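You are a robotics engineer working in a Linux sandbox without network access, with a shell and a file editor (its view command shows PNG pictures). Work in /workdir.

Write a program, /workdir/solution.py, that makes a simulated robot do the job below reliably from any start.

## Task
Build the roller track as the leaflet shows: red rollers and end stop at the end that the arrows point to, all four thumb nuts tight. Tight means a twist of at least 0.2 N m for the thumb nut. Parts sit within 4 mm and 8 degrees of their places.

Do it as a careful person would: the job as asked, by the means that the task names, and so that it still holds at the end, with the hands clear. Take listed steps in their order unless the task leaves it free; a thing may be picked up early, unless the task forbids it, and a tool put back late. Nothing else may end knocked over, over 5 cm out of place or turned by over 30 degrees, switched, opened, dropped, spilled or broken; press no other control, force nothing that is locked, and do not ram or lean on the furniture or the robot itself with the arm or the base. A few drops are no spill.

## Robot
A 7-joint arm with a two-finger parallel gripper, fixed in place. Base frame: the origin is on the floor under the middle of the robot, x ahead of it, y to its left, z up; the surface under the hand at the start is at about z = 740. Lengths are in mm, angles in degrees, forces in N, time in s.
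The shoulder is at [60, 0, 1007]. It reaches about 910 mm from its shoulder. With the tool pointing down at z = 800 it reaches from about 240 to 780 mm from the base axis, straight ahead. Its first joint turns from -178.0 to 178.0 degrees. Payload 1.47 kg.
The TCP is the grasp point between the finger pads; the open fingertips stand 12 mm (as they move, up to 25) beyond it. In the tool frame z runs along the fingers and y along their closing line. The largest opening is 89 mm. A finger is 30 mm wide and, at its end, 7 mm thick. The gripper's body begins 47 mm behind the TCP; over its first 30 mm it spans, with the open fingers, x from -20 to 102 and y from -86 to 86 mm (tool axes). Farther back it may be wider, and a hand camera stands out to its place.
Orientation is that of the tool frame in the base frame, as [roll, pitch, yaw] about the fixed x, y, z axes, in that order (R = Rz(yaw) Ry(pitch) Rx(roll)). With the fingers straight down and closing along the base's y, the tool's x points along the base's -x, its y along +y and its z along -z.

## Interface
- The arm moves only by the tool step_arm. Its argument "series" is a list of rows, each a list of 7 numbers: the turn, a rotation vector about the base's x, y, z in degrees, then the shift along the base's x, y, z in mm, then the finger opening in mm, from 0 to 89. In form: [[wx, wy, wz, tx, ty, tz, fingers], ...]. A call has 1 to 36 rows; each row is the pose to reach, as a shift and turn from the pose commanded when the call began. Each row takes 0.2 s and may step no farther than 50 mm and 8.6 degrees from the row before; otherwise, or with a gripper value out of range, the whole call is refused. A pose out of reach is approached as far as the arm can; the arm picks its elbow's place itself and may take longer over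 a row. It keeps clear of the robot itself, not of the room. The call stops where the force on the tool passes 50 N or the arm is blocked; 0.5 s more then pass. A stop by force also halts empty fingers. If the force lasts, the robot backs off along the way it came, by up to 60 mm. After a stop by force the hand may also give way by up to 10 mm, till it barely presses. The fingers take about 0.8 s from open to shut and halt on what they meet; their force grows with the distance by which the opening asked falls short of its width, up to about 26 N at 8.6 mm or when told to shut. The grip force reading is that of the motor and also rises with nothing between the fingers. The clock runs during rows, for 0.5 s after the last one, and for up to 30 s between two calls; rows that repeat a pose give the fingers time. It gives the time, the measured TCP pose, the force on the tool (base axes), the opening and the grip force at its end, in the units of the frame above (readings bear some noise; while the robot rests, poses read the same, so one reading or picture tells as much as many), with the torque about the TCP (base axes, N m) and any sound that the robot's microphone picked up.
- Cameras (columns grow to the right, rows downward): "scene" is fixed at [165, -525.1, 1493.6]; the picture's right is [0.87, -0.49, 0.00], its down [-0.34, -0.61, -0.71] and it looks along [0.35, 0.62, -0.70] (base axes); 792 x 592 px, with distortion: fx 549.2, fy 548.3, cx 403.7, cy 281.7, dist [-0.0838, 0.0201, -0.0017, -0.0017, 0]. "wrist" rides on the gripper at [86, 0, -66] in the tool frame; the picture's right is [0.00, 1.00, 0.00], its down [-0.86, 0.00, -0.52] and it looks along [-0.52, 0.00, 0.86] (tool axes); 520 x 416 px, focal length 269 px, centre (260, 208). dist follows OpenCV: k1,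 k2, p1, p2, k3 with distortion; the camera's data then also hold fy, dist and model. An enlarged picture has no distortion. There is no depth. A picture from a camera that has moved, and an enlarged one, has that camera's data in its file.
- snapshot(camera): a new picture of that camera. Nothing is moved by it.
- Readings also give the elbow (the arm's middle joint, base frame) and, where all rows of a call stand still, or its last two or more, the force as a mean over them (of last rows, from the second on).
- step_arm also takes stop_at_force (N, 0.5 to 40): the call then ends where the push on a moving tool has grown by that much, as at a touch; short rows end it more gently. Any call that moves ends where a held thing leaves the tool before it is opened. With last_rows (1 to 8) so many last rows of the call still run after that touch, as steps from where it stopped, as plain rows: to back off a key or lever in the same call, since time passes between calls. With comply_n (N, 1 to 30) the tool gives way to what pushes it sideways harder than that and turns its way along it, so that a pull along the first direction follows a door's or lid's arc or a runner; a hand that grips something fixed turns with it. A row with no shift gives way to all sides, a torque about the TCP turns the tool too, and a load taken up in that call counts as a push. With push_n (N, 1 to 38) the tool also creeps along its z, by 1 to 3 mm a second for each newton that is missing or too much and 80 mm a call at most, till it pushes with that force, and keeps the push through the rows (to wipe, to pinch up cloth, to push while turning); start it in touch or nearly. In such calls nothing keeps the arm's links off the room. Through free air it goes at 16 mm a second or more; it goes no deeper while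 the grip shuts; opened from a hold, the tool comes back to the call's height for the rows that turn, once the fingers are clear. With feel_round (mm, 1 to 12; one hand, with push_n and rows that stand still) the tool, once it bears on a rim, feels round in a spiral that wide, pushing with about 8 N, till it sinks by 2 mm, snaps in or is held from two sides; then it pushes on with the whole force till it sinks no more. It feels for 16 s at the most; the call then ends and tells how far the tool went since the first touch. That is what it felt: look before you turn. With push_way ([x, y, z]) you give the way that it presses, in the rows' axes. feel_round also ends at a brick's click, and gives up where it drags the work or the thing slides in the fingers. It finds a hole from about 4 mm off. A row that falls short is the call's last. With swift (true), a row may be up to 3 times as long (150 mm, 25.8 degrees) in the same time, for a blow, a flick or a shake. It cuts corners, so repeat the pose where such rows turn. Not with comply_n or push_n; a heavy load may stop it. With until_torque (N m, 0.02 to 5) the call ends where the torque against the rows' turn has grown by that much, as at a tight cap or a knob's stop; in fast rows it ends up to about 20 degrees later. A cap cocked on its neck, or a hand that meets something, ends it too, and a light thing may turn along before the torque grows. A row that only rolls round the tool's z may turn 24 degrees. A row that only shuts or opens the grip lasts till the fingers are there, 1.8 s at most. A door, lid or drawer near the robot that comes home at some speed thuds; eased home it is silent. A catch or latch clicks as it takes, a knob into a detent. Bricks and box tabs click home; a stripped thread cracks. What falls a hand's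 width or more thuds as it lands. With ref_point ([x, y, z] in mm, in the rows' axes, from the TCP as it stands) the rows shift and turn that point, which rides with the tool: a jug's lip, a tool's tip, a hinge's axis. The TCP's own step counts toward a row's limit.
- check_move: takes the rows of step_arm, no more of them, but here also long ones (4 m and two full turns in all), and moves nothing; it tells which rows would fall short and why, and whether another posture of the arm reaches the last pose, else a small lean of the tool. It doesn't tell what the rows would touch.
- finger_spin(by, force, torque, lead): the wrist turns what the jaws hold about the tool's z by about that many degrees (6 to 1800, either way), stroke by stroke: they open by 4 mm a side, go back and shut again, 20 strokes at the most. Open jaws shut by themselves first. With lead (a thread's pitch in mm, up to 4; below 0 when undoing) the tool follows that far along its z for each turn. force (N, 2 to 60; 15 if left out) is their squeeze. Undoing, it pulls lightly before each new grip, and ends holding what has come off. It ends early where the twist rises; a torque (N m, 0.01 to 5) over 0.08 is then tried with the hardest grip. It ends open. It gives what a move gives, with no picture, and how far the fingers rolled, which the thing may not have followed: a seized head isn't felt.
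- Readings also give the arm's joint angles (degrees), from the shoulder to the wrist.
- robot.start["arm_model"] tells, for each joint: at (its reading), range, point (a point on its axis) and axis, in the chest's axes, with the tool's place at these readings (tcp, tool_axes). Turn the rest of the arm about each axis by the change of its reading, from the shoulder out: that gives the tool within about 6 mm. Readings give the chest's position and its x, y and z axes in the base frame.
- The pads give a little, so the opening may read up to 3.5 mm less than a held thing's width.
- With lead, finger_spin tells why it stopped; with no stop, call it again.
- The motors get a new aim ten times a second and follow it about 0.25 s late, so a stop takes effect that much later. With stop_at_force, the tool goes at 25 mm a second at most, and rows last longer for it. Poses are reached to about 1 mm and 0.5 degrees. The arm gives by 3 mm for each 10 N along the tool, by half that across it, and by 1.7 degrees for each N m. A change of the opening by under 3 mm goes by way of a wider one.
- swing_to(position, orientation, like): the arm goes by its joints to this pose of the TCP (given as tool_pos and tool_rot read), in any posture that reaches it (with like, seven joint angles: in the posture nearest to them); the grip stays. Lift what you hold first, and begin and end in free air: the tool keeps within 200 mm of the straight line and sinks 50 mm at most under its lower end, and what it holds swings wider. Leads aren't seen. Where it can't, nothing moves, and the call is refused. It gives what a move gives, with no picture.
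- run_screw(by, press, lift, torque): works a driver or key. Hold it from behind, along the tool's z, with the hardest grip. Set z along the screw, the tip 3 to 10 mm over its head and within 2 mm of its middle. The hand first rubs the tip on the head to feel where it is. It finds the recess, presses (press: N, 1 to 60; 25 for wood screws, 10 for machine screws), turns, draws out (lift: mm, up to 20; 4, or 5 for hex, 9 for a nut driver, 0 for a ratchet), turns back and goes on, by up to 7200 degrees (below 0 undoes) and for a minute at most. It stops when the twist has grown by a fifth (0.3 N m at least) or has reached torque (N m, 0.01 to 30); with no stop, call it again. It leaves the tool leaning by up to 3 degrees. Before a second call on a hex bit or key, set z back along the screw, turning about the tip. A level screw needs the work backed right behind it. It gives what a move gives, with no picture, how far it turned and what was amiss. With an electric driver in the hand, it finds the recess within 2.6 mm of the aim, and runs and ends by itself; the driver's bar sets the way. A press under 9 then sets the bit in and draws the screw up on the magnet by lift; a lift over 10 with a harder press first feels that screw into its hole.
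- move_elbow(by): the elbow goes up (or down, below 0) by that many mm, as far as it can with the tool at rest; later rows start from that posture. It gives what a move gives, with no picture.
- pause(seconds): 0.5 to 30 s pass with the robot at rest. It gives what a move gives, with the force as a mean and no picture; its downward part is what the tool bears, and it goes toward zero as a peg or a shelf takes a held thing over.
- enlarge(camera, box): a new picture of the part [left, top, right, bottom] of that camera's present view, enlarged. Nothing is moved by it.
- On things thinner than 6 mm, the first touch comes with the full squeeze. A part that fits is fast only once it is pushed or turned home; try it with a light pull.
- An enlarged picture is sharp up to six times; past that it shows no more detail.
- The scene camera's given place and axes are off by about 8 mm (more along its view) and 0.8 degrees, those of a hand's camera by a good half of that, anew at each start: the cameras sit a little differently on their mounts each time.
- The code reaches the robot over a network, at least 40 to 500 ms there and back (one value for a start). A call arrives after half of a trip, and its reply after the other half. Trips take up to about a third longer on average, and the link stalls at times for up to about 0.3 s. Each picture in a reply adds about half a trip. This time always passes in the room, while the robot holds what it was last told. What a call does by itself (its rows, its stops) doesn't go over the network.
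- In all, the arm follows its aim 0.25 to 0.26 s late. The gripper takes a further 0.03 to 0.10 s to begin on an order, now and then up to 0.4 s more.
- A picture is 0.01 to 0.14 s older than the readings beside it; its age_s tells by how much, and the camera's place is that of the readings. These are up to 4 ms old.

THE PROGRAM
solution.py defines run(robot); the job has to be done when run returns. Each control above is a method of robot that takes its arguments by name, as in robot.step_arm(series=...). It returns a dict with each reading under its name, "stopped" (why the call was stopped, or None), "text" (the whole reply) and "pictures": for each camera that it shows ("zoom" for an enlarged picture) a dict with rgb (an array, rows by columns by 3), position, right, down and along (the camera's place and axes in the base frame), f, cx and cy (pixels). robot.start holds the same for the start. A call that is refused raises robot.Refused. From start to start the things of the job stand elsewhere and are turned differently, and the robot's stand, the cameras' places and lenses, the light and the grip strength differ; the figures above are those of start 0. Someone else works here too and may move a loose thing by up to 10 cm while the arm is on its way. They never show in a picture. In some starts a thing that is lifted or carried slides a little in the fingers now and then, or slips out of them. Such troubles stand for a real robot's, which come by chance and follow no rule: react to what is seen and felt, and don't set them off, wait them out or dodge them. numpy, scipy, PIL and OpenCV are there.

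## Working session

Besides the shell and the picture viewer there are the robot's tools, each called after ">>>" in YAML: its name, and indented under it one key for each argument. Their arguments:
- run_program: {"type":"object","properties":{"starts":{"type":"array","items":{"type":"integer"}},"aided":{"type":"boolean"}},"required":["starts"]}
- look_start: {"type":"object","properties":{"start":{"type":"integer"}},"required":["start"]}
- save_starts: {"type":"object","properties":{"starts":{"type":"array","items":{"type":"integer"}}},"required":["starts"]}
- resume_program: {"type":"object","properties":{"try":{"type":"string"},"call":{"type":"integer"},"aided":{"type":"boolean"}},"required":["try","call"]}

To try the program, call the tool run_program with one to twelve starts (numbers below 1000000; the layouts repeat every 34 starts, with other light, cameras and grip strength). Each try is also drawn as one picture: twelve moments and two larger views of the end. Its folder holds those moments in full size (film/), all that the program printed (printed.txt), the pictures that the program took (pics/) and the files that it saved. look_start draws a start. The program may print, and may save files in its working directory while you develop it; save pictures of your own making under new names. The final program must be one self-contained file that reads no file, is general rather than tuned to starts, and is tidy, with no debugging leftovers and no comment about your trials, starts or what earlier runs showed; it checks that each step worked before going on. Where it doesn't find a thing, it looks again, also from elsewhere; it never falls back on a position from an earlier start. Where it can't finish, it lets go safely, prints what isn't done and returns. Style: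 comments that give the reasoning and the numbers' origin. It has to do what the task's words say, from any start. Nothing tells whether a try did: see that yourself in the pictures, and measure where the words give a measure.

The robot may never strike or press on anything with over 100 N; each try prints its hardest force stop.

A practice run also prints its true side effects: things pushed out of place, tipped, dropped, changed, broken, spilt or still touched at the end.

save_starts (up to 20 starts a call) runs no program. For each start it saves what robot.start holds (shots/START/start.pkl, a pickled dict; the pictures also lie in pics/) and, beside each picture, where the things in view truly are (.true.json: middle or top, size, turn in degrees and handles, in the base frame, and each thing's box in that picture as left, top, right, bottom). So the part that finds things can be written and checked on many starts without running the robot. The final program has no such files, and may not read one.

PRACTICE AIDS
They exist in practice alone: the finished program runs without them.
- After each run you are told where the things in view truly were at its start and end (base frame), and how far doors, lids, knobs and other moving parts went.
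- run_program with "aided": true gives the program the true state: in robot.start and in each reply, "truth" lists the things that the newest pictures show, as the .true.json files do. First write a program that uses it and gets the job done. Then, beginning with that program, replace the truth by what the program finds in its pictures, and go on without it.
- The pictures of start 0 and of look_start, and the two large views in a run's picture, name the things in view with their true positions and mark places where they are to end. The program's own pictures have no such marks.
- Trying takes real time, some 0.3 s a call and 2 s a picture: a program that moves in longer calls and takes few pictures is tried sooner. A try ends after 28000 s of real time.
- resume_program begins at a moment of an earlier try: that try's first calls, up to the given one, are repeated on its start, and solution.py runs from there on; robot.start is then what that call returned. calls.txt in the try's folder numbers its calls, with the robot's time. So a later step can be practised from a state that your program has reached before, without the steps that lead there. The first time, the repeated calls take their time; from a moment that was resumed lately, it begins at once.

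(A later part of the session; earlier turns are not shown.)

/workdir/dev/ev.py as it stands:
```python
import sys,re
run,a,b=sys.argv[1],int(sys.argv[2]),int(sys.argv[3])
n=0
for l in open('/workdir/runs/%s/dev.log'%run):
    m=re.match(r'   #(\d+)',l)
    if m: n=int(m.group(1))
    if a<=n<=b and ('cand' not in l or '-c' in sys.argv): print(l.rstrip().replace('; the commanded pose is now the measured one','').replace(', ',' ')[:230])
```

View /tmp/z.png

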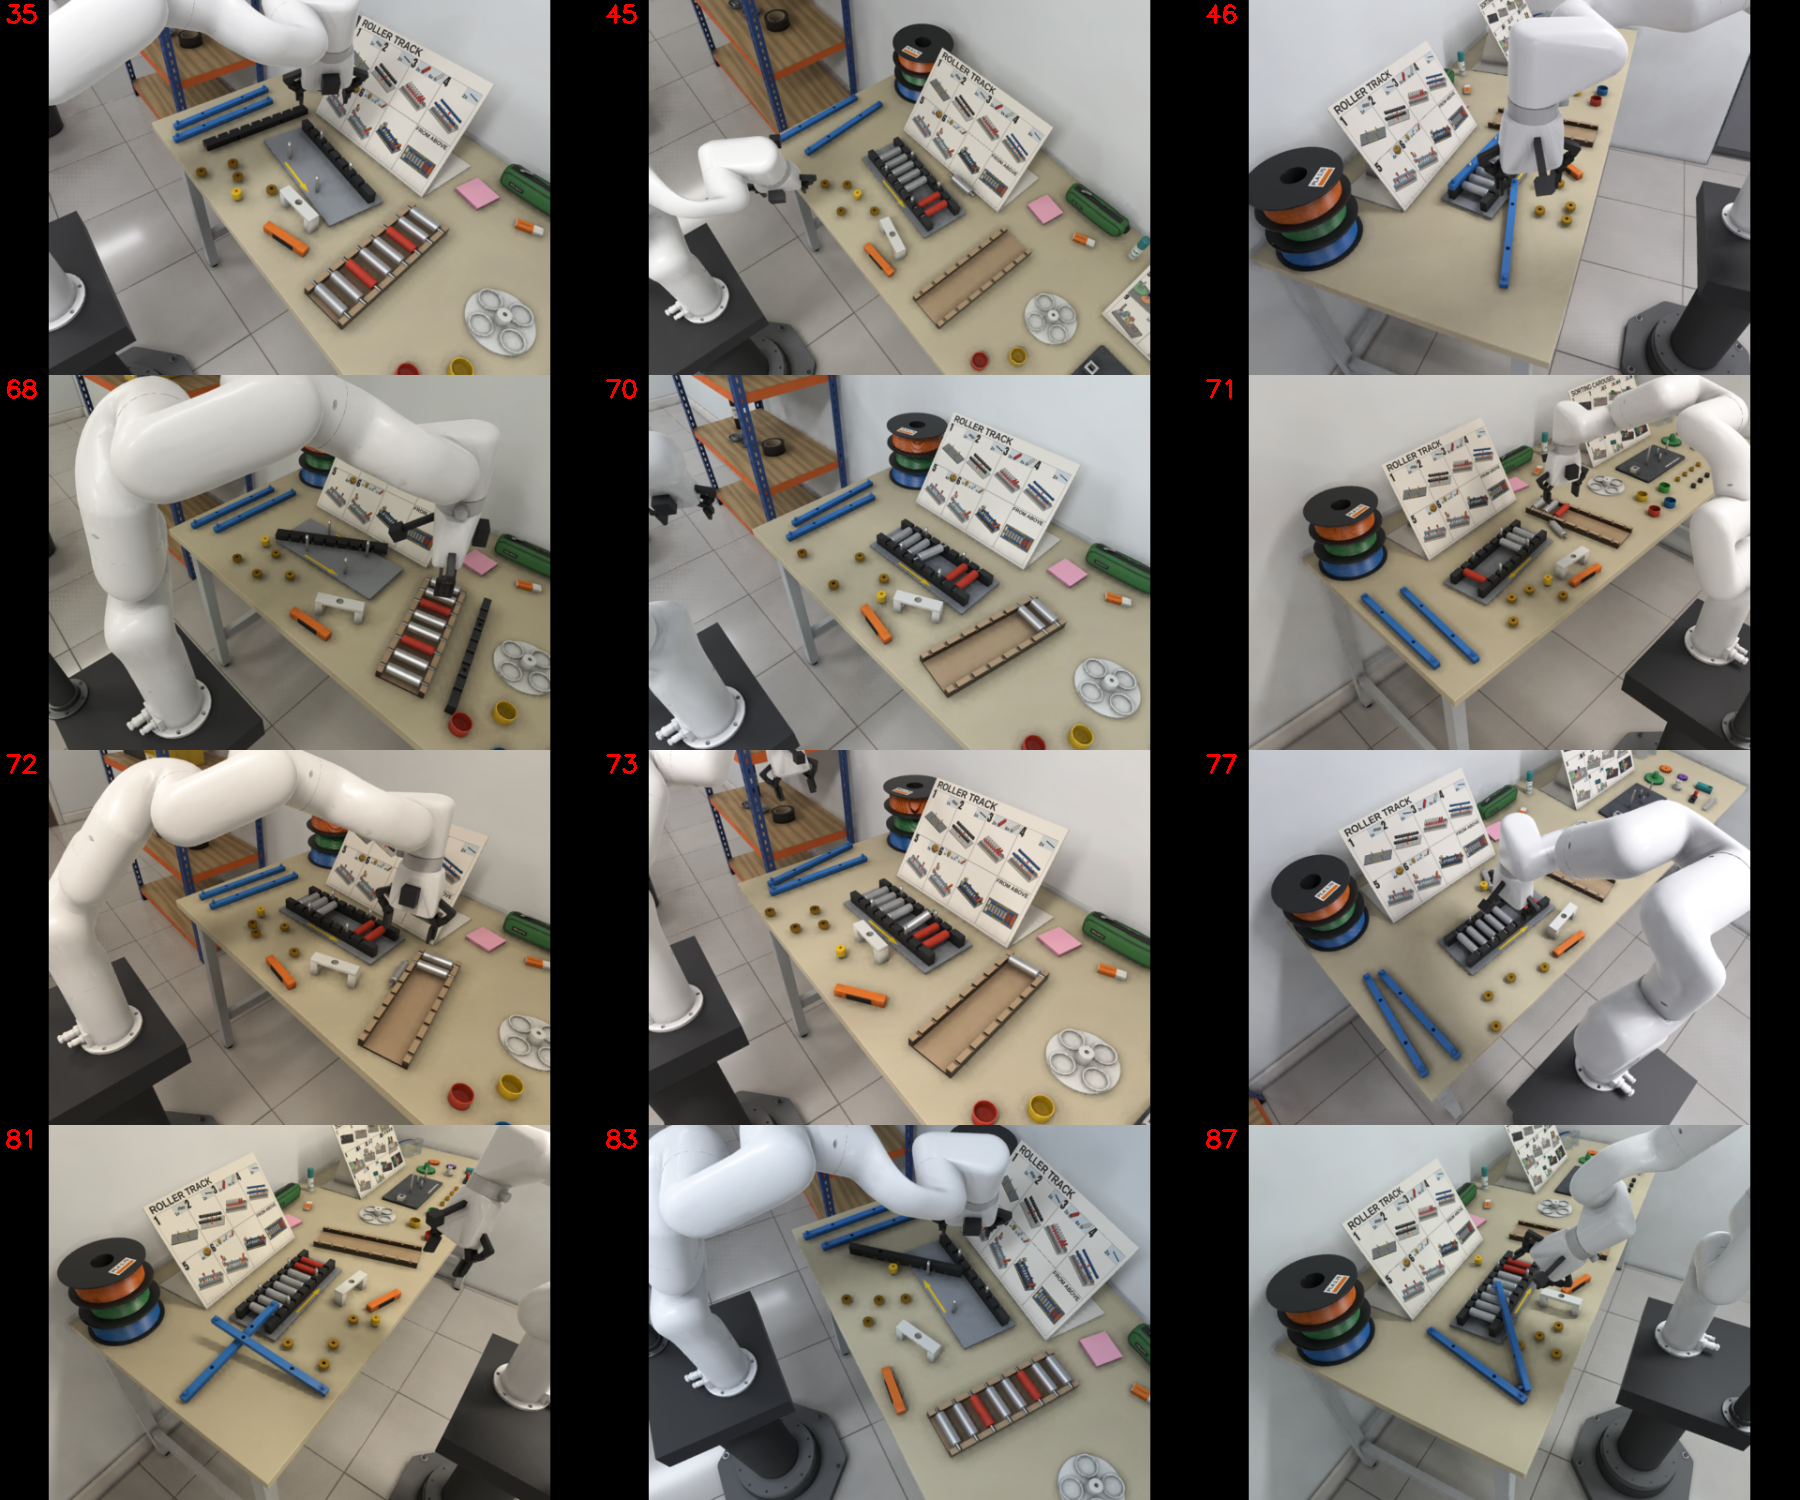

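```bash
cd /workdir; cat > dev/lg.sh <<'E'
# lg.sh RUN a b : log without the routine lines
python3 /workdir/dev/ev.py $1 $2 $3 | grep -v -E "^(travel|  confirm)|^   #[0-9]+ swing .*[0-9]$" | cut -c1-${4:-190}
E
bash dev/lg.sh 022_start35 28 207 | head -90
```

```text
   #28 step_ [0.0 0.0 0.0 0.0 0.0 16.0 0.0] t 52.00 [637.0 262.9 790.3] [-180.0 0.2 177.6] F [-0.2 -0.6 -1.8] g 17.90 22.70
   #29 step_ [0.0 0.0 0.0 0.0 0.0 64.4 0.0] t 53.50 [637.3 262.9 854.4] [-180.0 0.2 177.6] F [0.3 -0.2 -1.7] g 17.90 22.70
INJECT notched rail 0.71 [735.53  78.49 855.78] in base [-87.65  17.18 115.27] 30
   #31 step_ [-0.1 -0.1 -33.2 32.2 -102.5 -0.9 23.0] t 56.90 [747.1 34.4 856.0] [179.9 0.1 97.2] F [-0.3 -0.2 0.0] g 22.50 0.10
   #32 step_ [0.0 0.0 0.0 0.0 0.0 0.0 0.0] t 58.10 [747.2 34.0 855.8] [-180.0 0.2 97.1] F [-0.4 -0.8 -0.7] g 0.20 18.50
TROUBLE stopped on the way 32
   #33 step_ [0.0 0.0 0.0 0.0 0.0 0.0 8.0] t 59.10 [747.2 34.1 855.7] [-180.0 0.2 97.1] F [0.0 -0.3 0.3] g 7.80 0.00
   #34 step_ [0.0 0.0 0.0 0.0 0.0 19.0 8.0] t 60.20 [747.4 33.3 874.3] [-180.0 0.2 97.1] F [0.6 0.0 -0.3] g 7.80 0.00
   #35 step_ [0.0 0.0 0.0 0.0 0.0 0.0 89.0] t 61.80 [747.3 33.3 874.1] [-180.0 0.2 97.1] F [0.2 0.1 -1.1] g 89.00 0.00
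track [(0.42 [708.0 -7.0]) (0.42 [708.0 -7.0]) (0.09 [363.0 -29.0]) (0.06 [299.0 363.0])]
leads notched rail [[748.0 63.0] [762.0 35.0] [746.0 68.0]]
examine notched rail [747.55  62.69 765.  ] 4 11103 0.70 1.00 [730.02  85.43 760.65] 8.58 [ 0.2  1.1  0.4 -0.   9. ]
===== 0 notched rail 62 tilt 8.58 [-93.78  10.96  20.16]
grasp 6.47 30 [25.    0.   34.13] [-0.  0.  0.]
check notched rail 0.79 1.00 0.92 moved [-0.5   0.04 -0.01] [-0.   -0.   -0.04] err [ 0.4  0.6  0.3 -0.1  9. ]
grasp 6.25 30 [25.    0.   34.13] [-0.  0.  0.]
   #65 step_ [-0.0 0.0 -0.0 4.1 -1.1 -16.8 30.0] t 110.80 [728.2 105.5 823.4] [-173.0 -5.1 115.0] F [0.7 -0.9 0.3] g 30.50 0.00
check notched rail 0.81 1.00 0.90 moved [-0.33  0.3  -0.13] [0.   0.   0.02] err [ 0.2  0.2  0.2 -0.   9. ]
   #67 step_ [-0.0 -0.0 0.0 -4.1 0.3 -26.6 30.0] t 113.00 [723.8 106.3 796.4] [-173.0 -5.1 115.0] F [1.2 0.3 0.6] g 30.50 0.00
   #68 step_ [0.0 0.0 0.0 0.0 0.0 0.0 0.0] t 114.20 [723.7 106.3 796.4] [-173.0 -5.1 115.0] F [-0.4 -0.4 -0.7] g 17.90 22.30
   #69 step_ [0.0 0.0 -0.0 0.0 0.0 16.0 0.0] t 115.90 [724.1 106.2 813.6] [-173.1 -5.1 115.0] F [-0.4 -0.7 3.8] g 17.90 22.90
   #70 step_ [0.0 0.0 -0.0 -9.9 -1.6 57.6 0.0] t 117.20 [713.9 104.2 868.5] [-172.9 -4.9 115.0] F [-0.1 -0.1 -2.3] g 17.90 22.60
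measure (0.48 1.00 0.73) slid [ -3.47   0.04 -10.09] [-0.01  4.41 -0.13] base 0.76 [ 0.22 -0.06 -0.12] -0.05 err [-0.4 -1.6  6.5 -0.2  1. ]
   #73 step_ [4.4 -0.5 0.1 -0.1 -0.3 1.5 0.0] t 119.80 [757.2 10.7 853.8] [179.8 -4.4 83.1] F [-0.2 -3.0 -3.4] g 17.90 23.00
measure (0.51 1.00 0.73) slid [-0.19 -0.31 -0.02] [0.06 0.13 0.19] base 0.75 [-0.06  0.11 -0.14] 0.00 err [ 0.2 -2.3  6.2  0.1  4. ]
   #75 step_ [0.1 -0.1 -0.2 -0.1 0.2 0.1 0.0] t 121.00 [757.2 10.7 853.8] [179.7 -4.4 83.1] F [0.3 -3.1 -2.4] g 17.90 22.70
   #76 step_ [0.0 0.0 0.0 0.0 0.0 -63.0 0.0] t 124.80 [757.1 13.1 801.6] [179.8 -4.2 83.0] F [1.2 -1.1 -0.3] g 17.90 22.80 stopped in row 16: the force
lower 4.96 [1.2 -1.1 -0.3] [0.05 -0.04 -0.03] [ 0.39 -0.12 -4.95]
   #77 step_ [0.0 -0.0 0.0 0.0 0.0 55.0 0.0] t 127.00 [756.9 12.7 856.4] [180.0 -5.0 83.0] F [0.2 -0.7 -2.2] g 17.90 22.60
   #78 step_ [0.0 -0.0 0.0 0.0 0.0 10.9 0.0] t 128.50 [758.5 12.8 868.2] [180.0 -4.9 83.0] F [0.1 0.9 -2.7] g 17.90 22.80
measure (0.83 0.99 0.78) slid [ 2.41  0.19 -3.64] [-0.03 -1.36 -0.01] base 0.74 [-0.16  0.1   0.14] 0.00 err [-0.6  1.   1.6 -0.1  1. ]
   #81 step_ [-1.3 0.2 0.0 0.2 -1.1 -7.3 0.0] t 130.80 [757.4 11.4 859.9] [179.9 -3.5 83.0] F [0.0 -0.3 -1.6] g 17.90 22.80
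measure (0.83 1.00 0.78) slid [-0.58  0.06 -0.55] [-0.01  0.31 -0.13] base 0.75 [ 0.21 -0.16 -0.12] 0.02 err [ 0.1  0.4  1.3 -0.2  1. ]
   #83 step_ [0.3 -0.0 0.1 -0.1 0.1 0.4 0.0] t 131.90 [757.3 11.4 859.7] [-180.0 -3.5 83.0] F [-0.7 -0.1 -1.5] g 17.90 23.60
   #84 step_ [0.0 0.0 0.0 0.0 0.0 -63.0 0.0] t 136.30 [758.0 11.9 802.0] [180.0 -3.8 83.0] F [-0.8 -0.8 0.0] g 17.90 23.00 stopped in row 18: the force
lower 1.59 [-0.8 -0.8 0.0] [0.18 -0.03 0.07] [-0.04  0.75 -1.59]
   #85 step_ [0.0 0.0 0.0 0.0 0.0 0.0 23.0] t 137.30 [757.2 12.6 801.6] [-180.0 -3.9 83.0] F [1.1 -0.4 0.2] g 23.10 0.10
   #86 step_ [-0.0 0.0 -0.0 0.0 0.0 45.0 23.0] t 138.50 [757.3 12.7 845.5] [-180.0 -3.9 83.0] F [-0.3 0.2 -0.4] g 23.10 0.20
base crept [ 0.02  0.27 -0.18] 0.03 0.74 [0.  0.4 0.3 0.1 0. ]
seated notched rail 0.69 0.99 [-0.77 -0.18 -0.4 ] [ 0.   -0.18 -0.22] err [-0.2 -0.1 -0.  -0.2  0. ]
===== 1 notched rail 87 tilt 0.00 [-209.14  -64.23   -0.1 ]
grasp 0.37 30 [ 0.    0.   34.13] [-0.  0.  0.]
check notched rail 0.82 0.98 0.83 moved [0.1 0.4 0.1] [-0.    0.   -0.03] err [ 0.4  0.4  0.4 -0.2  0. ]
grasp 0.00 30 [ 0.    0.   34.13] [-0.  0.  0.]
   #90 step_ [0.0 -0.0 -0.0 -0.1 -0.4 -43.7 30.0] t 144.00 [669.3 208.6 801.7] [-179.8 -0.1 175.7] F [0.6 -0.1 -0.1] g 29.90 0.20
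check notched rail 0.82 0.98 0.83 moved [-0.09  0.34  0.14] [-0.  0. -0.] err [ 0.5  0.1  0.5 -0.2  0. ]
   #92 step_ [-0.0 -0.0 -0.0 0.1 -0.3 -26.7 30.0] t 146.10 [669.7 208.6 774.5] [-179.8 -0.1 175.7] F [0.1 -0.7 0.0] g 29.90 0.00
   #93 step_ [0.0 0.0 0.0 0.0 0.0 0.0 0.0] t 147.30 [669.8 208.5 774.8] [179.9 0.2 175.7] F [-0.5 -0.9 2.4] g 18.20 23.10
   #94 step_ [-0.0 0.0 -0.0 0.0 0.0 16.0 0.0] t 148.30 [668.9 207.9 791.6] [179.9 0.0 175.7] F [-0.8 0.1 -2.0] g 18.20 23.30
   #95 step_ [0.0 0.0 -0.0 0.0 0.0 64.0 0.0] t 149.60 [668.9 207.4 854.6] [179.9 0.0 175.7] F [0.0 -0.4 -0.2] g 0.20 19.30
   #96 swing  t 150.40 [669.1 207.6 854.8] [179.9 0.0 175.7] F [-0.1 -0.1 0.2] g 0.20 19.00 stopped: the held thing left the tool
TROUBLE stopped on the way 96
   #97 step_ [0.0 0.0 0.0 0.0 0.0 0.0 8.0] t 151.40 [669.1 207.6 854.8] [179.9 0.0 175.7] F [-0.8 -0.2 -0.1] g 7.90 0.00
   #98 step_ [0.0 0.0 -0.0 0.0 0.0 20.0 8.0] t 152.40 [668.8 207.3 875.4] [179.9 0.0 175.7] F [1.0 -0.2 -0.8] g 7.90 0.10
   #99 step_ [0.0 0.0 0.0 0.0 0.0 0.0 89.0] t 154.00 [668.7 207.3 875.1] [179.9 0.0 175.7] F [-0.2 0.3 -0.3] g 88.40 0.00
track [(0.55 [708.0 -6.0]) (0.55 [708.0 -6.0]) (0.06 [363.0 10.0]) (0.06 [275.0 -286.0])]
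leads notched rail [[670.0 226.0] [668.0 233.0]]
examine notched rail [669.97 225.82 765.  ] 4 8084 0.81 1.00 [671.45 216.27 748.9 ] 89.55 [ 0.4  0.1  0.   0.2 90. ]
seated notched rail 0.70 1.00 [-0.65 -0.33  0.04] [ 0.   -0.03 -0.18] err [-0.1  0.5  0.6 -0.1  0. ]
===== 1 notched rail 126 tilt 89.55 [-216.43  -63.06    8.21]
pinch -0.72 24 27 roll 24 -> [0] lean 0.45 [ 0.   20.08 36.  ]
pinch -0.72 24 27 roll -24 -> [0] lean 0.45 [  0.   -20.08  36.  ]
pinch -0.70 24 27 roll 15 -> [0] lean 9.55 [ 0.   22.52 40.16]
pinch -0.70 24 27 roll -15 -> [0] lean 9.55 [  0.   -22.52  40.16]
pinch -0.72 24 27 roll 24 -> [0] lean 0.45 [ 0.   20.08 36.  ]
pinch -0.72 24 27 roll -24 -> [0] lean 0.45 [  0.   -20.08  36.  ]
pinch -0.70 24 27 roll 15 -> [0] lean 9.55 [ 0.   22.52 40.16]
pinch -0.70 24 27 roll -15 -> [0] lean 9.55 [  0.   -22.52  40.16]
pinch -0.72 24 27 roll 24 -> [0] lean 0.45 [ 0.   20.08 36.  ]
pinch -0.72 24 27 roll -24 -> [0] lean 0.45 [  0.   -20.08  36.  ]
pinch -0.70 24 27 roll 15 -> [0] lean 9.55 [ 0.   22.52 40.16]
pinch -0.70 24 27 roll -15 -> [0] lean 9.55 [  0.   -22.52  40.16]
TROUBLE the notched rail can't be taken as it lies 126
   #127 step_ [-0.0 -0.0 -0.0 0.0 0.0 0.0 89.0] t 233.80 [703.2 -15.3 970.1] [-179.9 -21.0 60.1] F [-0.3 -0.1 0.1] g 88.40 0.10
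track [(0.53 [708.0 -6.0]) (0.53 [708.0 -6.0]) (0.06 [363.0 42.0]) (0.06 [275.0 -284.0])]
seated notched rail 0.69 1.00 [-0.63 -0.28  0.16] [-0.   -0.12 -0.17] err [-0.2  0.5  0.9 -0.1  0. ]
===== 1 notched rail 142 tilt 89.55 [-216.41  -62.91    8.03]
pinch -0.72 24 27 roll 24 -> [0] lean 0.45 [ 0.   20.08 36.  ]
pinch -0.72 24 27 roll -24 -> [0] lean 0.45 [  0.   -20.08  36.  ]
pinch -0.70 24 27 roll 15 -> [0] lean 9.55 [ 0.   22.52 40.16]
pinch -0.70 24 27 roll -15 -> [0] lean 9.55 [  0.   -22.52  40.16]
pinch -0.72 24 27 roll 24 -> [0] lean 0.45 [ 0.   20.08 36.  ]
pinch -0.72 24 27 roll -24 -> [0] lean 0.45 [  0.   -20.08  36.  ]
pinch -0.70 24 27 roll 15 -> [0] lean 9.55 [ 0.   22.52 40.16]
pinch -0.70 24 27 roll -15 -> [0] lean 9.55 [  0.   -22.52  40.16]
pinch -0.72 24 27 roll 24 -> [0] lean 0.45 [ 0.   20.08 36.  ]
pinch -0.72 24 27 roll -24 -> [0] lean 0.45 [  0.   -20.08  36.  ]
pinch -0.70 24 27 roll 15 -> [0] lean 9.55 [ 0.   22.52 40.16]
pinch -0.70 24 27 roll -15 -> [0] lean 9.55 [  0.   -22.52  40.16]
TROUBLE the notched rail can't be taken as it lies 142
```

```bash
cd /workdir; bash dev/lg.sh 022_start68 48 332 | grep -v "^   #.*[0-9]$" | head -70
```

```text
examine notched rail [618.09 152.39 765.  ] 4 11439 0.70 1.00 [630.7  159.21 758.85] 91.38 [-0.   0.5 -0.5  0.3 90. ]
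===== 0 notched rail 62 tilt 91.38 [-62.33  21.22  18.3 ]
pinch 4.00 24 27 roll -90 -> [-90] lean 8.62 [  0.   -22.75  32.17]
check notched rail 0.74 0.97 0.73 moved [-0.61 -0.37 -0.25] [-0.    0.19  0.  ] err [ 0.5  0.1 -0.1  0.1 90. ]
   #66 step_ [-0.0 0.0 -0.2 -3.4 -2.6 -29.3 27.0] t 155.10 [605.9 142.8 793.4] [-179.7 8.4 31.3] F [0.6 0.9 0.9] g 26.90 0.80 stopped in row 6: the force
TROUBLE the fingers met something 66
track [(0.42 [612.0 95.0]) (0.42 [612.0 95.0]) (0.1 [265.0 -14.0]) (0.1 [264.0 -391.0])]
leads notched rail [[632.0 137.0] [629.0 138.0] [681.0 54.0]]
examine notched rail [631.83 137.44 765.  ] 4 12712 0.69 1.00 [644.65 144.8  759.24] 91.48 [ 0.2  0.6 -0.1 -0.6 90. ]
===== 0 notched rail 96 tilt 91.48 [-47.57  34.55  18.66]
pinch -0.68 24 27 roll -24 -> [0] lean 1.48 [  0.   -20.08  36.  ]
pinch -0.68 24 27 roll 24 -> [0] lean 1.48 [ 0.   20.08 36.  ]
pinch -0.62 24 27 roll -15 -> [0] lean 11.48 [  0.   -22.52  40.16]
pinch -0.62 24 27 roll 15 -> [0] lean 11.48 [ 0.   22.52 40.16]
===== 0 notched rail 96 tilt 0.00 [-275.92  -50.76   -0.8 ]
grasp none
pinch -0.68 24 27 roll -24 -> [0] lean 1.48 [  0.   -20.08  36.  ]
pinch -0.68 24 27 roll 24 -> [0] lean 1.48 [ 0.   20.08 36.  ]
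pinch -0.62 24 27 roll -15 -> [0] lean 11.48 [  0.   -22.52  40.16]
pinch -0.62 24 27 roll 15 -> [0] lean 11.48 [ 0.   22.52 40.16]
pinch -6.01 18 28 roll 0 -> [0] lean 0.00 [ 0.    0.   41.13]
check notched rail 0.90 0.97 0.83 moved [-0.08 -0.18  0.34] [0.   0.   0.03] err [-0.2  0.2  0.  -0.1  0. ]
   #106 step_ [0.0 0.0 0.0 0.0 0.0 -12.0 0.0] t 259.90 [506.0 331.4 781.6] [179.9 0.2 0.0] F [-0.1 -0.1 -1.9] g 18.40 28.10 stopped in row 12: the force
set down 0.47 18.40
examine notched rail [505. 330. 740.] 4 5135 0.86 0.94 [505.29 330.96 740.06] 1.39 [-0.7  0.3 -0.  -0.2  0. ]
===== 0 notched rail 122 tilt 91.48 [-47.57  34.55  18.66]
pinch -0.68 24 27 roll -24 -> [0] lean 1.48 [  0.   -20.08  36.  ]
pinch -0.68 24 27 roll 24 -> [0] lean 1.48 [ 0.   20.08 36.  ]
pinch -0.62 24 27 roll -15 -> [0] lean 11.48 [  0.   -22.52  40.16]
pinch -0.62 24 27 roll 15 -> [0] lean 11.48 [ 0.   22.52 40.16]
===== 0 notched rail 122 tilt 1.39 [-239.38  -96.92   -0.52]
grasp none
pinch -0.68 24 27 roll -24 -> [0] lean 1.48 [  0.   -20.08  36.  ]
pinch -0.68 24 27 roll 24 -> [0] lean 1.48 [ 0.   20.08 36.  ]
pinch -0.62 24 27 roll -15 -> [0] lean 11.48 [  0.   -22.52  40.16]
pinch -0.62 24 27 roll 15 -> [0] lean 11.48 [ 0.   22.52 40.16]
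pinch -5.95 18 28 roll 0 -> [0] lean 1.39 [ 0.    0.   41.13]
check notched rail 0.82 0.98 0.83 moved [-0.24 -0.26  0.12] [-0.    0.    0.02] err [-0.5  0.6  0.1 -0.2  0. ]
   #132 step_ [0.0 0.0 0.0 0.0 0.0 -12.0 0.0] t 328.10 [580.5 -330.5 781.4] [-179.8 0.0 15.0] F [-0.4 1.0 -2.3] g 17.70 27.90 stopped in row 11: the force
set down 0.27 17.70
examine notched rail [ 580. -330.  740.] 4 3363 0.82 0.83 [ 580.56 -330.28  740.22] 0.18 [-0.5  0.8  0.1 -0.1  0. ]
===== 0 notched rail 148 tilt 91.48 [-47.57  34.55  18.66]
pinch -0.68 24 27 roll -24 -> [0] lean 1.48 [  0.   -20.08  36.  ]
pinch -0.68 24 27 roll 24 -> [0] lean 1.48 [ 0.   20.08 36.  ]
pinch -0.62 24 27 roll -15 -> [0] lean 11.48 [  0.   -22.52  40.16]
pinch -0.62 24 27 roll 15 -> [0] lean 11.48 [ 0.   22.52 40.16]
===== 0 notched rail 148 tilt 0.18 [424.42 -49.3   -0.36]
grasp none
pinch -0.68 24 27 roll -24 -> [0] lean 1.48 [  0.   -20.08  36.  ]
pinch -0.68 24 27 roll 24 -> [0] lean 1.48 [ 0.   20.08 36.  ]
pinch -0.62 24 27 roll -15 -> [0] lean 11.48 [  0.   -22.52  40.16]
pinch -0.62 24 27 roll 15 -> [0] lean 11.48 [ 0.   22.52 40.16]
pinch -6.00 18 28 roll 0 -> [0] lean 0.18 [ 0.    0.   41.13]
check notched rail 0.81 0.98 0.83 moved [-0.49 -0.07  0.11] [-0.    0.    0.04] err [ 0.   1.   0.2 -0.1  0. ]
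   #158 step_ [0.0 0.0 0.0 0.0 0.0 -12.0 0.0] t 403.20 [580.4 -329.4 781.0] [-180.0 0.1 14.8] F [-1.4 0.3 -2.1] g 17.90 27.90 stopped in row 11: the force
set down -0.13 17.90
examine notched rail [ 580. -330.  740.] 4 3029 0.82 0.84 [ 580.34 -329.38  740.27] 0.14 [-0.7  0.7  0.2 -0.4  0. ]
===== 0 notched rail 175 tilt 91.48 [-47.57  34.55  18.66]
pinch -0.68 24 27 roll -24 -> [0] lean 1.48 [  0.   -20.08  36.  ]
pinch -0.68 24 27 roll 24 -> [0] lean 1.48 [ 0.   20.08 36.  ]
pinch -0.62 24 27 roll -15 -> [0] lean 11.48 [  0.   -22.52  40.16]
pinch -0.62 24 27 roll 15 -> [0] lean 11.48 [ 0.   22.52 40.16]
===== 0 notched rail 175 tilt 0.14 [423.51 -49.48  -0.31]
grasp none
pinch -0.68 24 27 roll -24 -> [0] lean 1.48 [  0.   -20.08  36.  ]
pinch -0.68 24 27 roll 24 -> [0] lean 1.48 [ 0.   20.08 36.  ]
pinch -0.62 24 27 roll -15 -> [0] lean 11.48 [  0.   -22.52  40.16]
pinch -0.62 24 27 roll 15 -> [0] lean 11.48 [ 0.   22.52 40.16]
pinch -6.00 18 28 roll 0 -> [0] lean 0.14 [ 0.    0.   41.13]
check notched rail 0.81 0.97 0.83 moved [-0.27 -0.05  0.05] [-0.    0.    0.04] err [-0.4  0.8  0.2 -0.4  0. ]
```

```bash
cd /workdir; bash dev/lg.sh 022_start46 290 470 | grep -v "^   #.*[0-9]$" | awk '!s[$0]++' | head -40; echo; echo 71; bash dev/lg.sh 022_start71 160 250 | awk '!s[$0]++' | head -36; echo 72;  bash dev/lg.sh 022_start72 140 195 | awk '!s[$0]++' | grep -v "^   #.*[0-9]$"| head -30
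```

```text
INJECT guide bar 0.31 [687.16 293.74 853.26] in base [-271.76  -62.8   112.97] 292
TROUBLE stopped on the way 294
track [(0.05 [369.0 11.0]) (0.03 [295.0 341.0])]
leads guide bar [[679.0 296.0] [681.0 306.0] [769.0 26.0] [764.0 11.0] [757.0 -15.0] [506.0 -532.0]]
examine guide bar [678.5  295.73 765.  ] 4 4643 0.90 1.00 [684.46 305.71 755.6 ] 178.50 [  0.6   0.  -10.4   0.3   0. ]
seated guide bar 0.18 0.00 [ 0.44 -0.49 -0.08] [0.   0.   0.06] err [-337.2    1.8   -1.4    9.     0. ]
===== 10 guide bar 324 tilt 178.50 [-294.59  315.97   15.97]
pinch 9.40 18 28 roll -141 -> [-90] lean 1.50 [ -0.     0.   -15.13]
check guide bar 0.87 0.98 0.83 moved [-0.1   0.32 -0.19] [-0.   -0.    0.04] err [  0.8   0.3 -10.2   0.2   0. ]
   #338 step_ [0.0 -0.0 -0.0 0.0 0.0 -12.0 0.0] t 557.90 [585.2 208.1 777.9] [140.8 0.4 104.7] F [-0.4 0.1 0.6] g 18.00 27.60 stopped in row 8: the force
set down 3.52 18.00
examine guide bar [595.   210.   762.62] 4 4855 0.86 0.99 [604.6  214.05 761.36] 173.37 [  1.1   0.  -10.6   0.5   5. ]
===== 10 guide bar 354 tilt 173.37 [-202.89  236.16   21.73]
pinch 9.61 18 28 roll -141 -> [-90] lean 6.63 [ -0.     0.   -15.13]
check guide bar 0.87 0.80 0.83 moved [ 0.17  0.1  -0.14] [-0.    0.01 -0.06] err [  1.1   0.2 -10.4   0.5   5. ]
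   #370 step_ [-0.0 -0.0 -0.0 0.0 0.0 -12.0 0.0] t 620.30 [586.0 207.1 777.2] [141.1 0.4 105.0] F [-0.1 -1.4 0.2] g 18.50 27.70 stopped in row 8: the force
set down 2.82 18.50
examine guide bar [595.   210.   762.62] 4 4876 0.87 0.99 [603.66 211.56 761.26] 173.39 [  1.2  -0.5 -10.6   0.3   5. ]
===== 10 guide bar 386 tilt 173.39 [-200.39  235.22   21.64]
pinch 9.61 18 28 roll -141 -> [-90] lean 6.61 [ -0.     0.   -15.13]
check guide bar 0.87 0.88 0.83 moved [ 0.15  0.13 -0.15] [-0.    0.01 -0.06] err [  1.2  -0.3 -10.5   0.3   5. ]
   #402 step_ [0.0 -0.0 0.0 0.0 0.0 -12.0 0.0] t 681.10 [585.0 207.0 777.6] [141.0 0.3 105.0] F [0.6 1.0 -0.5] g 17.80 27.70 stopped in row 8: the force
set down 3.22 17.80
examine guide bar [595.   210.   762.62] 4 4828 0.87 0.99 [605.75 211.54 761.25] 173.74 [  1.2  -0.5 -10.7   0.2   5. ]
===== 10 guide bar 418 tilt 173.74 [-200.38  237.31   21.63]
pinch 9.60 18 28 roll -141 -> [-90] lean 6.26 [ -0.     0.   -15.13]
check guide bar 0.87 0.83 0.83 moved [ 0.46  0.03 -0.19] [-0.    0.01 -0.06] err [  1.1  -0.1 -10.5   0.3   5. ]
   #434 step_ [-0.0 -0.0 0.0 0.0 0.0 -12.0 0.0] t 742.00 [585.6 206.6 776.5] [141.0 0.4 105.0] F [0.0 -0.2 0.5] g 17.60 28.10 stopped in row 9: the force
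set down 2.12 17.60
examine guide bar [595.   210.   762.62] 4 4846 0.86 0.99 [605.25 212.64 761.46] 173.42 [  1.7  -0.4 -10.5   0.5   5. ]
===== 10 guide bar 450 tilt 173.42 [-201.47  236.81   21.83]
pinch 9.61 18 28 roll -141 -> [-90] lean 6.58 [ -0.     0.   -15.13]
check guide bar 0.88 0.87 0.81 moved [ 0.21  0.28 -0.08] [-0.    0.   -0.04] err [  2.   -0.1 -10.4   0.5   5. ]
   #466 step_ [-0.0 0.0 -0.0 0.0 0.0 -12.0 0.0] t 802.10 [586.1 206.4 777.1] [141.0 0.4 104.9] F [0.4 0.1 0.8] g 18.00 27.80 stopped in row 9: the force
set down 2.72 18.00

71
examine plain roller [625.79 -86.73 765.  ] 4 965 0.40 1.00 [629.29 -97.08 750.92] 0.32 [ 0.3 -0.1 -0.1 -0.7 90. ]
seated plain roller 0.61 1.00 [-0.34 -1.18 -0.2 ] [ 0.    0.03 -0.18] err [-0.6  0.2 -0.7 -0.6 90. ]
seated plain roller 0.60 1.00 [0.2  0.47 0.18] [-0.    0.02 -0.05] err [-0.2 -0.6 -0.4 -0.5 90. ]
seated red roller 0.62 1.00 [-0.08  0.47 -0.07] [-0.    0.    0.19] err [ 0.2 -0.3 -0.6 -0.3 90. ]
seated plain roller 0.57 1.00 [ 0.59  0.66 -0.31] [ 0.    0.18 -0.02] err [-0.2 -0.3 -0.8 -0.5 90. ]
===== 6 plain roller 171 tilt 0.32 [-226.36   57.91   11.46]
grasp 0.29 34 [-0.   -0.   20.64] [ -0.  -0. 180.]
check plain roller 0.41 1.00 1.00 moved [-0.64  1.09 -0.04] [-0.   -0.    0.12] err [ 0.5 -1.3 -0.1 -0.6 90. ]
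grasp 0.00 34 [-0.   -0.   20.64] [ -0.  -0. 180.]
   #174 step_ [0.0 0.0 0.1 0.1 -1.2 -39.5 34.0] t 264.60 [629.0 -97.7 792.2] [180.0 -0.1 -19.6] F [-0.1 -0.3 0.4] g 33.60 0.10
check plain roller 0.44 1.00 1.00 moved [-0.45 -0.5   0.04] [ 0.   -0.   -0.23] err [ 1.1 -1.  -0.1 -0.8 90. ]
   #176 step_ [0.0 0.0 -0.2 0.7 0.3 -21.3 34.0] t 266.40 [630.0 -97.5 785.6] [179.9 -0.2 -19.6] F [0.3 -0.1 0.7] g 33.60 0.00 stopped in row 4: the force
TROUBLE the fingers met something 176
   #177 step_ [0.0 0.0 0.0 0.0 0.0 0.0 41.0] t 267.30 [630.0 -97.5 785.5] [180.0 -0.1 -19.6] F [-0.2 -0.6 0.4] g 40.80 0.00
   #178 step_ [0.0 0.0 -0.0 0.0 0.0 88.4 41.0] t 269.10 [629.1 -98.0 873.5] [180.0 -0.2 -19.6] F [1.1 -0.5 0.6] g 40.80 0.20
   #179 step_ [0.0 0.0 0.0 0.0 0.0 0.0 89.0] t 270.50 [629.2 -98.1 873.4] [180.0 -0.2 -19.6] F [-0.7 0.7 0.5] g 89.10 0.00
track [(0.52 [648.0 136.0]) (0.06 [313.0 -20.0]) (0.05 [313.0 262.0]) (0.52 [648.0 136.0])]
leads plain roller [[627.0 -97.0] [625.0 -86.0] [625.0 -104.0]]
examine plain roller [627.28 -96.63 765.  ] 4 954 0.41 1.00 [628.97 -97.55 750.7 ] 0.03 [-0.  -0.5 -0.3 -0.7 90. ]
seated plain roller 0.62 1.00 [-0.3  -1.14 -0.13] [ 0.    0.02 -0.15] err [-0.8  0.3 -0.5 -0.6 90. ]
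seated plain roller 0.60 1.00 [0.34 0.41 0.01] [-0.    0.05 -0.12] err [-0.5 -0.5 -0.4 -0.6 90. ]
seated red roller 0.62 1.00 [-0.63  0.64  0.49] [0.   0.04 0.33] err [ 0.8 -0.3  0.1 -0.2 90. ]
seated plain roller 0.58 1.00 [ 0.11  0.63 -0.16] [0.   0.1  0.23] err [ 0.1 -0.1 -0.6 -0.3 90. ]
===== 6 plain roller 206 tilt 0.03 [-226.91   57.97   11.11]
check plain roller 0.30 0.85 1.00 moved [ 0.17 -4.08  0.04] [ 0.    0.   -1.93] err [ 1.2  3.3 -0.3 -2.7 90. ]
grasp 0.01 34 [-0.   -0.   20.64] [ -0.  -0. 180.]
   #209 step_ [-0.0 -0.0 -1.9 1.2 3.9 -39.6 34.0] t 321.40 [630.4 -93.3 792.4] [179.9 0.2 -21.7] F [0.5 1.2 0.2] g 33.50 0.10
check plain roller 0.18 0.82 1.00 moved [-0.6   0.93 -0.01] [ 0.   -0.   -1.74] err [ 1.4  2.3 -0.3 -4.4 90. ]
TROUBLE the plain roller is not where it was 210
   #211 step_ [0.0 0.0 0.0 0.0 0.0 0.0 41.0] t 322.70 [630.6 -93.2 792.6] [179.9 0.1 -21.7] F [-0.3 0.0 -0.3] g 40.50 0.00
   #212 step_ [-0.0 0.0 -0.0 0.0 0.0 81.2 41.0] t 324.50 [630.2 -93.4 873.4] [179.9 0.1 -21.7] F [-0.4 -0.5 -0.2] g 40.50 0.00
   #213 step_ [0.0 0.0 0.0 0.0 0.0 0.0 89.0] t 325.90 [630.5 -93.4 873.7] [179.9 0.1 -21.7] F [-0.5 0.7 -0.8] g 88.60 0.00
track [(0.53 [648.0 136.0]) (0.06 [313.0 -20.0]) (0.53 [648.0 136.0]) (0.04 [313.0 -380.0])]
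leads plain roller [[627.0 -88.0] [626.0 -96.0] [625.0 -104.0]]
examine plain roller [626.82 -87.58 765.  ] 4 968 0.37 1.00 [629.43 -97.24 750.45] 0.03 [ 0.4 -0.2 -0.6 -2.  90. ]
seated plain roller 0.63 1.00 [-0.31 -1.02  0.12] [ 0.    0.02 -0.21] err [-0.7  0.4 -0.4 -0.6 90. ]
72
examine plain roller [ 635.1  -273.18  765.  ] 4 907 0.44 0.92 [ 635.95 -280.    751.27] 0.22 [ 0.9 -0.   0.3  0.4 90. ]
seated plain roller 0.64 1.00 [-0.17  0.37 -0.12] [ 0.   -0.05  0.27] err [ 0.3 -0.3  0.2  0.9 90. ]
seated plain roller 0.63 1.00 [-0.43  0.11 -0.23] [ 0.   -0.04  0.21] err [ 0.   0.3  0.1 -0.2 90. ]
seated red roller 0.65 1.00 [ 0.8  -0.91 -0.04] [-0.    0.13  0.12] err [ 0.7 -0.3  0.3  0.8 90. ]
===== 5 plain roller 151 tilt 0.22 [236.69 -53.14  10.94]
grasp none
===== 5 plain roller 151 tilt 0.00 [306.9  -81.83  18.84]
grasp 0.36 34 [ 0.    0.   20.64] [-0.  0.  0.]
check plain roller 0.60 1.00 1.00 moved [ 0.7  -0.43  0.14] [0.   0.   0.26] err [ 1.   0.9  0.3  0.2 90. ]
grasp 0.00 34 [ 0.    0.   20.64] [-0.  0.  0.]
check plain roller 0.55 1.00 1.00 moved [-0.14  0.32  0.08] [0.   0.   0.02] err [ 0.7  0.7  0.4  0.2 90. ]
measure (0.49 0.59 1.00) slid [-0.18  0.2  -0.1 ] [0.   0.27 0.27] base 0.73 [-0.08  0.46  0.19] 0.01 err [ 0.5 -0.2  0.4  0.2 90. ]
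measure (0.63 0.74 1.00) slid [ 0.01  0.05 -0.02] [-0.    0.1   0.11] base 0.72 [0.29 0.06 0.06] 0.01 err [ 1.1  0.6 -0.2 -0.1 91. ]
   #165 step_ [0.0 0.0 0.0 0.0 0.0 -20.0 0.0] t 290.90 [672.0 10.1 791.8] [180.0 -0.5 3.6] F [-0.1 0.8 0.7] g 22.10 27.80 stopped in row 10: the force
lower 0.08 [-0.1 0.8 0.7] [0.01 0.05 -0.02] [ 0.68 -0.01 -0.08]
base crept [-0.52  0.19  0.51] 0.01 0.72 [0.7 0.9 0.8 0.7 0. ]
seated plain roller 0.72 1.00 [ 1.47 -0.18  0.56] [-0.    0.23  0.04] err [ 0.9 -0.3  0.9  0.7 90. ]
===== 6 plain roller 168 tilt 0.22 [236.95 -54.    10.94]
===== 6 red roller 168 tilt 0.00 [298.97 -41.98  18.87]
grasp 0.24 34 [-0.   -0.   20.64] [ -0.  -0. 180.]
check red roller 0.63 1.00 1.00 moved [-0.26 -1.38  0.11] [ 0.   -0.    0.13] err [ 0.3 -0.   0.3  0.7 90. ]
grasp 0.00 34 [-0.   -0.   20.64] [ -0.  -0. 180.]
check red roller 0.59 1.00 1.00 moved [0.48 0.21 0.15] [-0.   -0.   -0.14] err [-0.   0.4  0.5  0.5 90. ]
measure (0.67 1.00 1.00) slid [-0.19 -0.22 -0.09] [ 0.   -0.23  0.26] base 0.77 [ 0.02 -1.33 -0.22] -0.01 err [ 1.   0.3  0.8 -0.  90. ]
measure (0.70 1.00 1.00) slid [ 0.08  0.   -0.15] [ 0.   -0.06  0.11] base 0.73 [0.2  0.24 0.17] -0.06 err [ 1.  -0.5 -0.   0.  90. ]
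   #183 step_ [0.0 0.0 0.0 0.0 0.0 -20.0 0.0] t 334.50 [678.4 -124.6 792.4] [-179.9 0.0 3.1] F [0.1 -0.2 1.1] g 22.10 28.20 stopped in row 10: the force
lower -0.37 [0.1 -0.2 1.1] [-0.01 0.04 0.0] [ 0.38 -0.85  0.37]
base crept [ 0.64 -0.16  0.03] 0.07 0.74 [-0.5 -0.   0.4  0.7  0. ]
seated red roller 0.77 1.00 [-1.03 -0.45  0.25] [-0.   -0.25  0.01] err [ 0.9 -0.3  0.6  0.7 90. ]
===== 7 plain roller 186 tilt 0.22 [236.1  -52.75  10.94]
```

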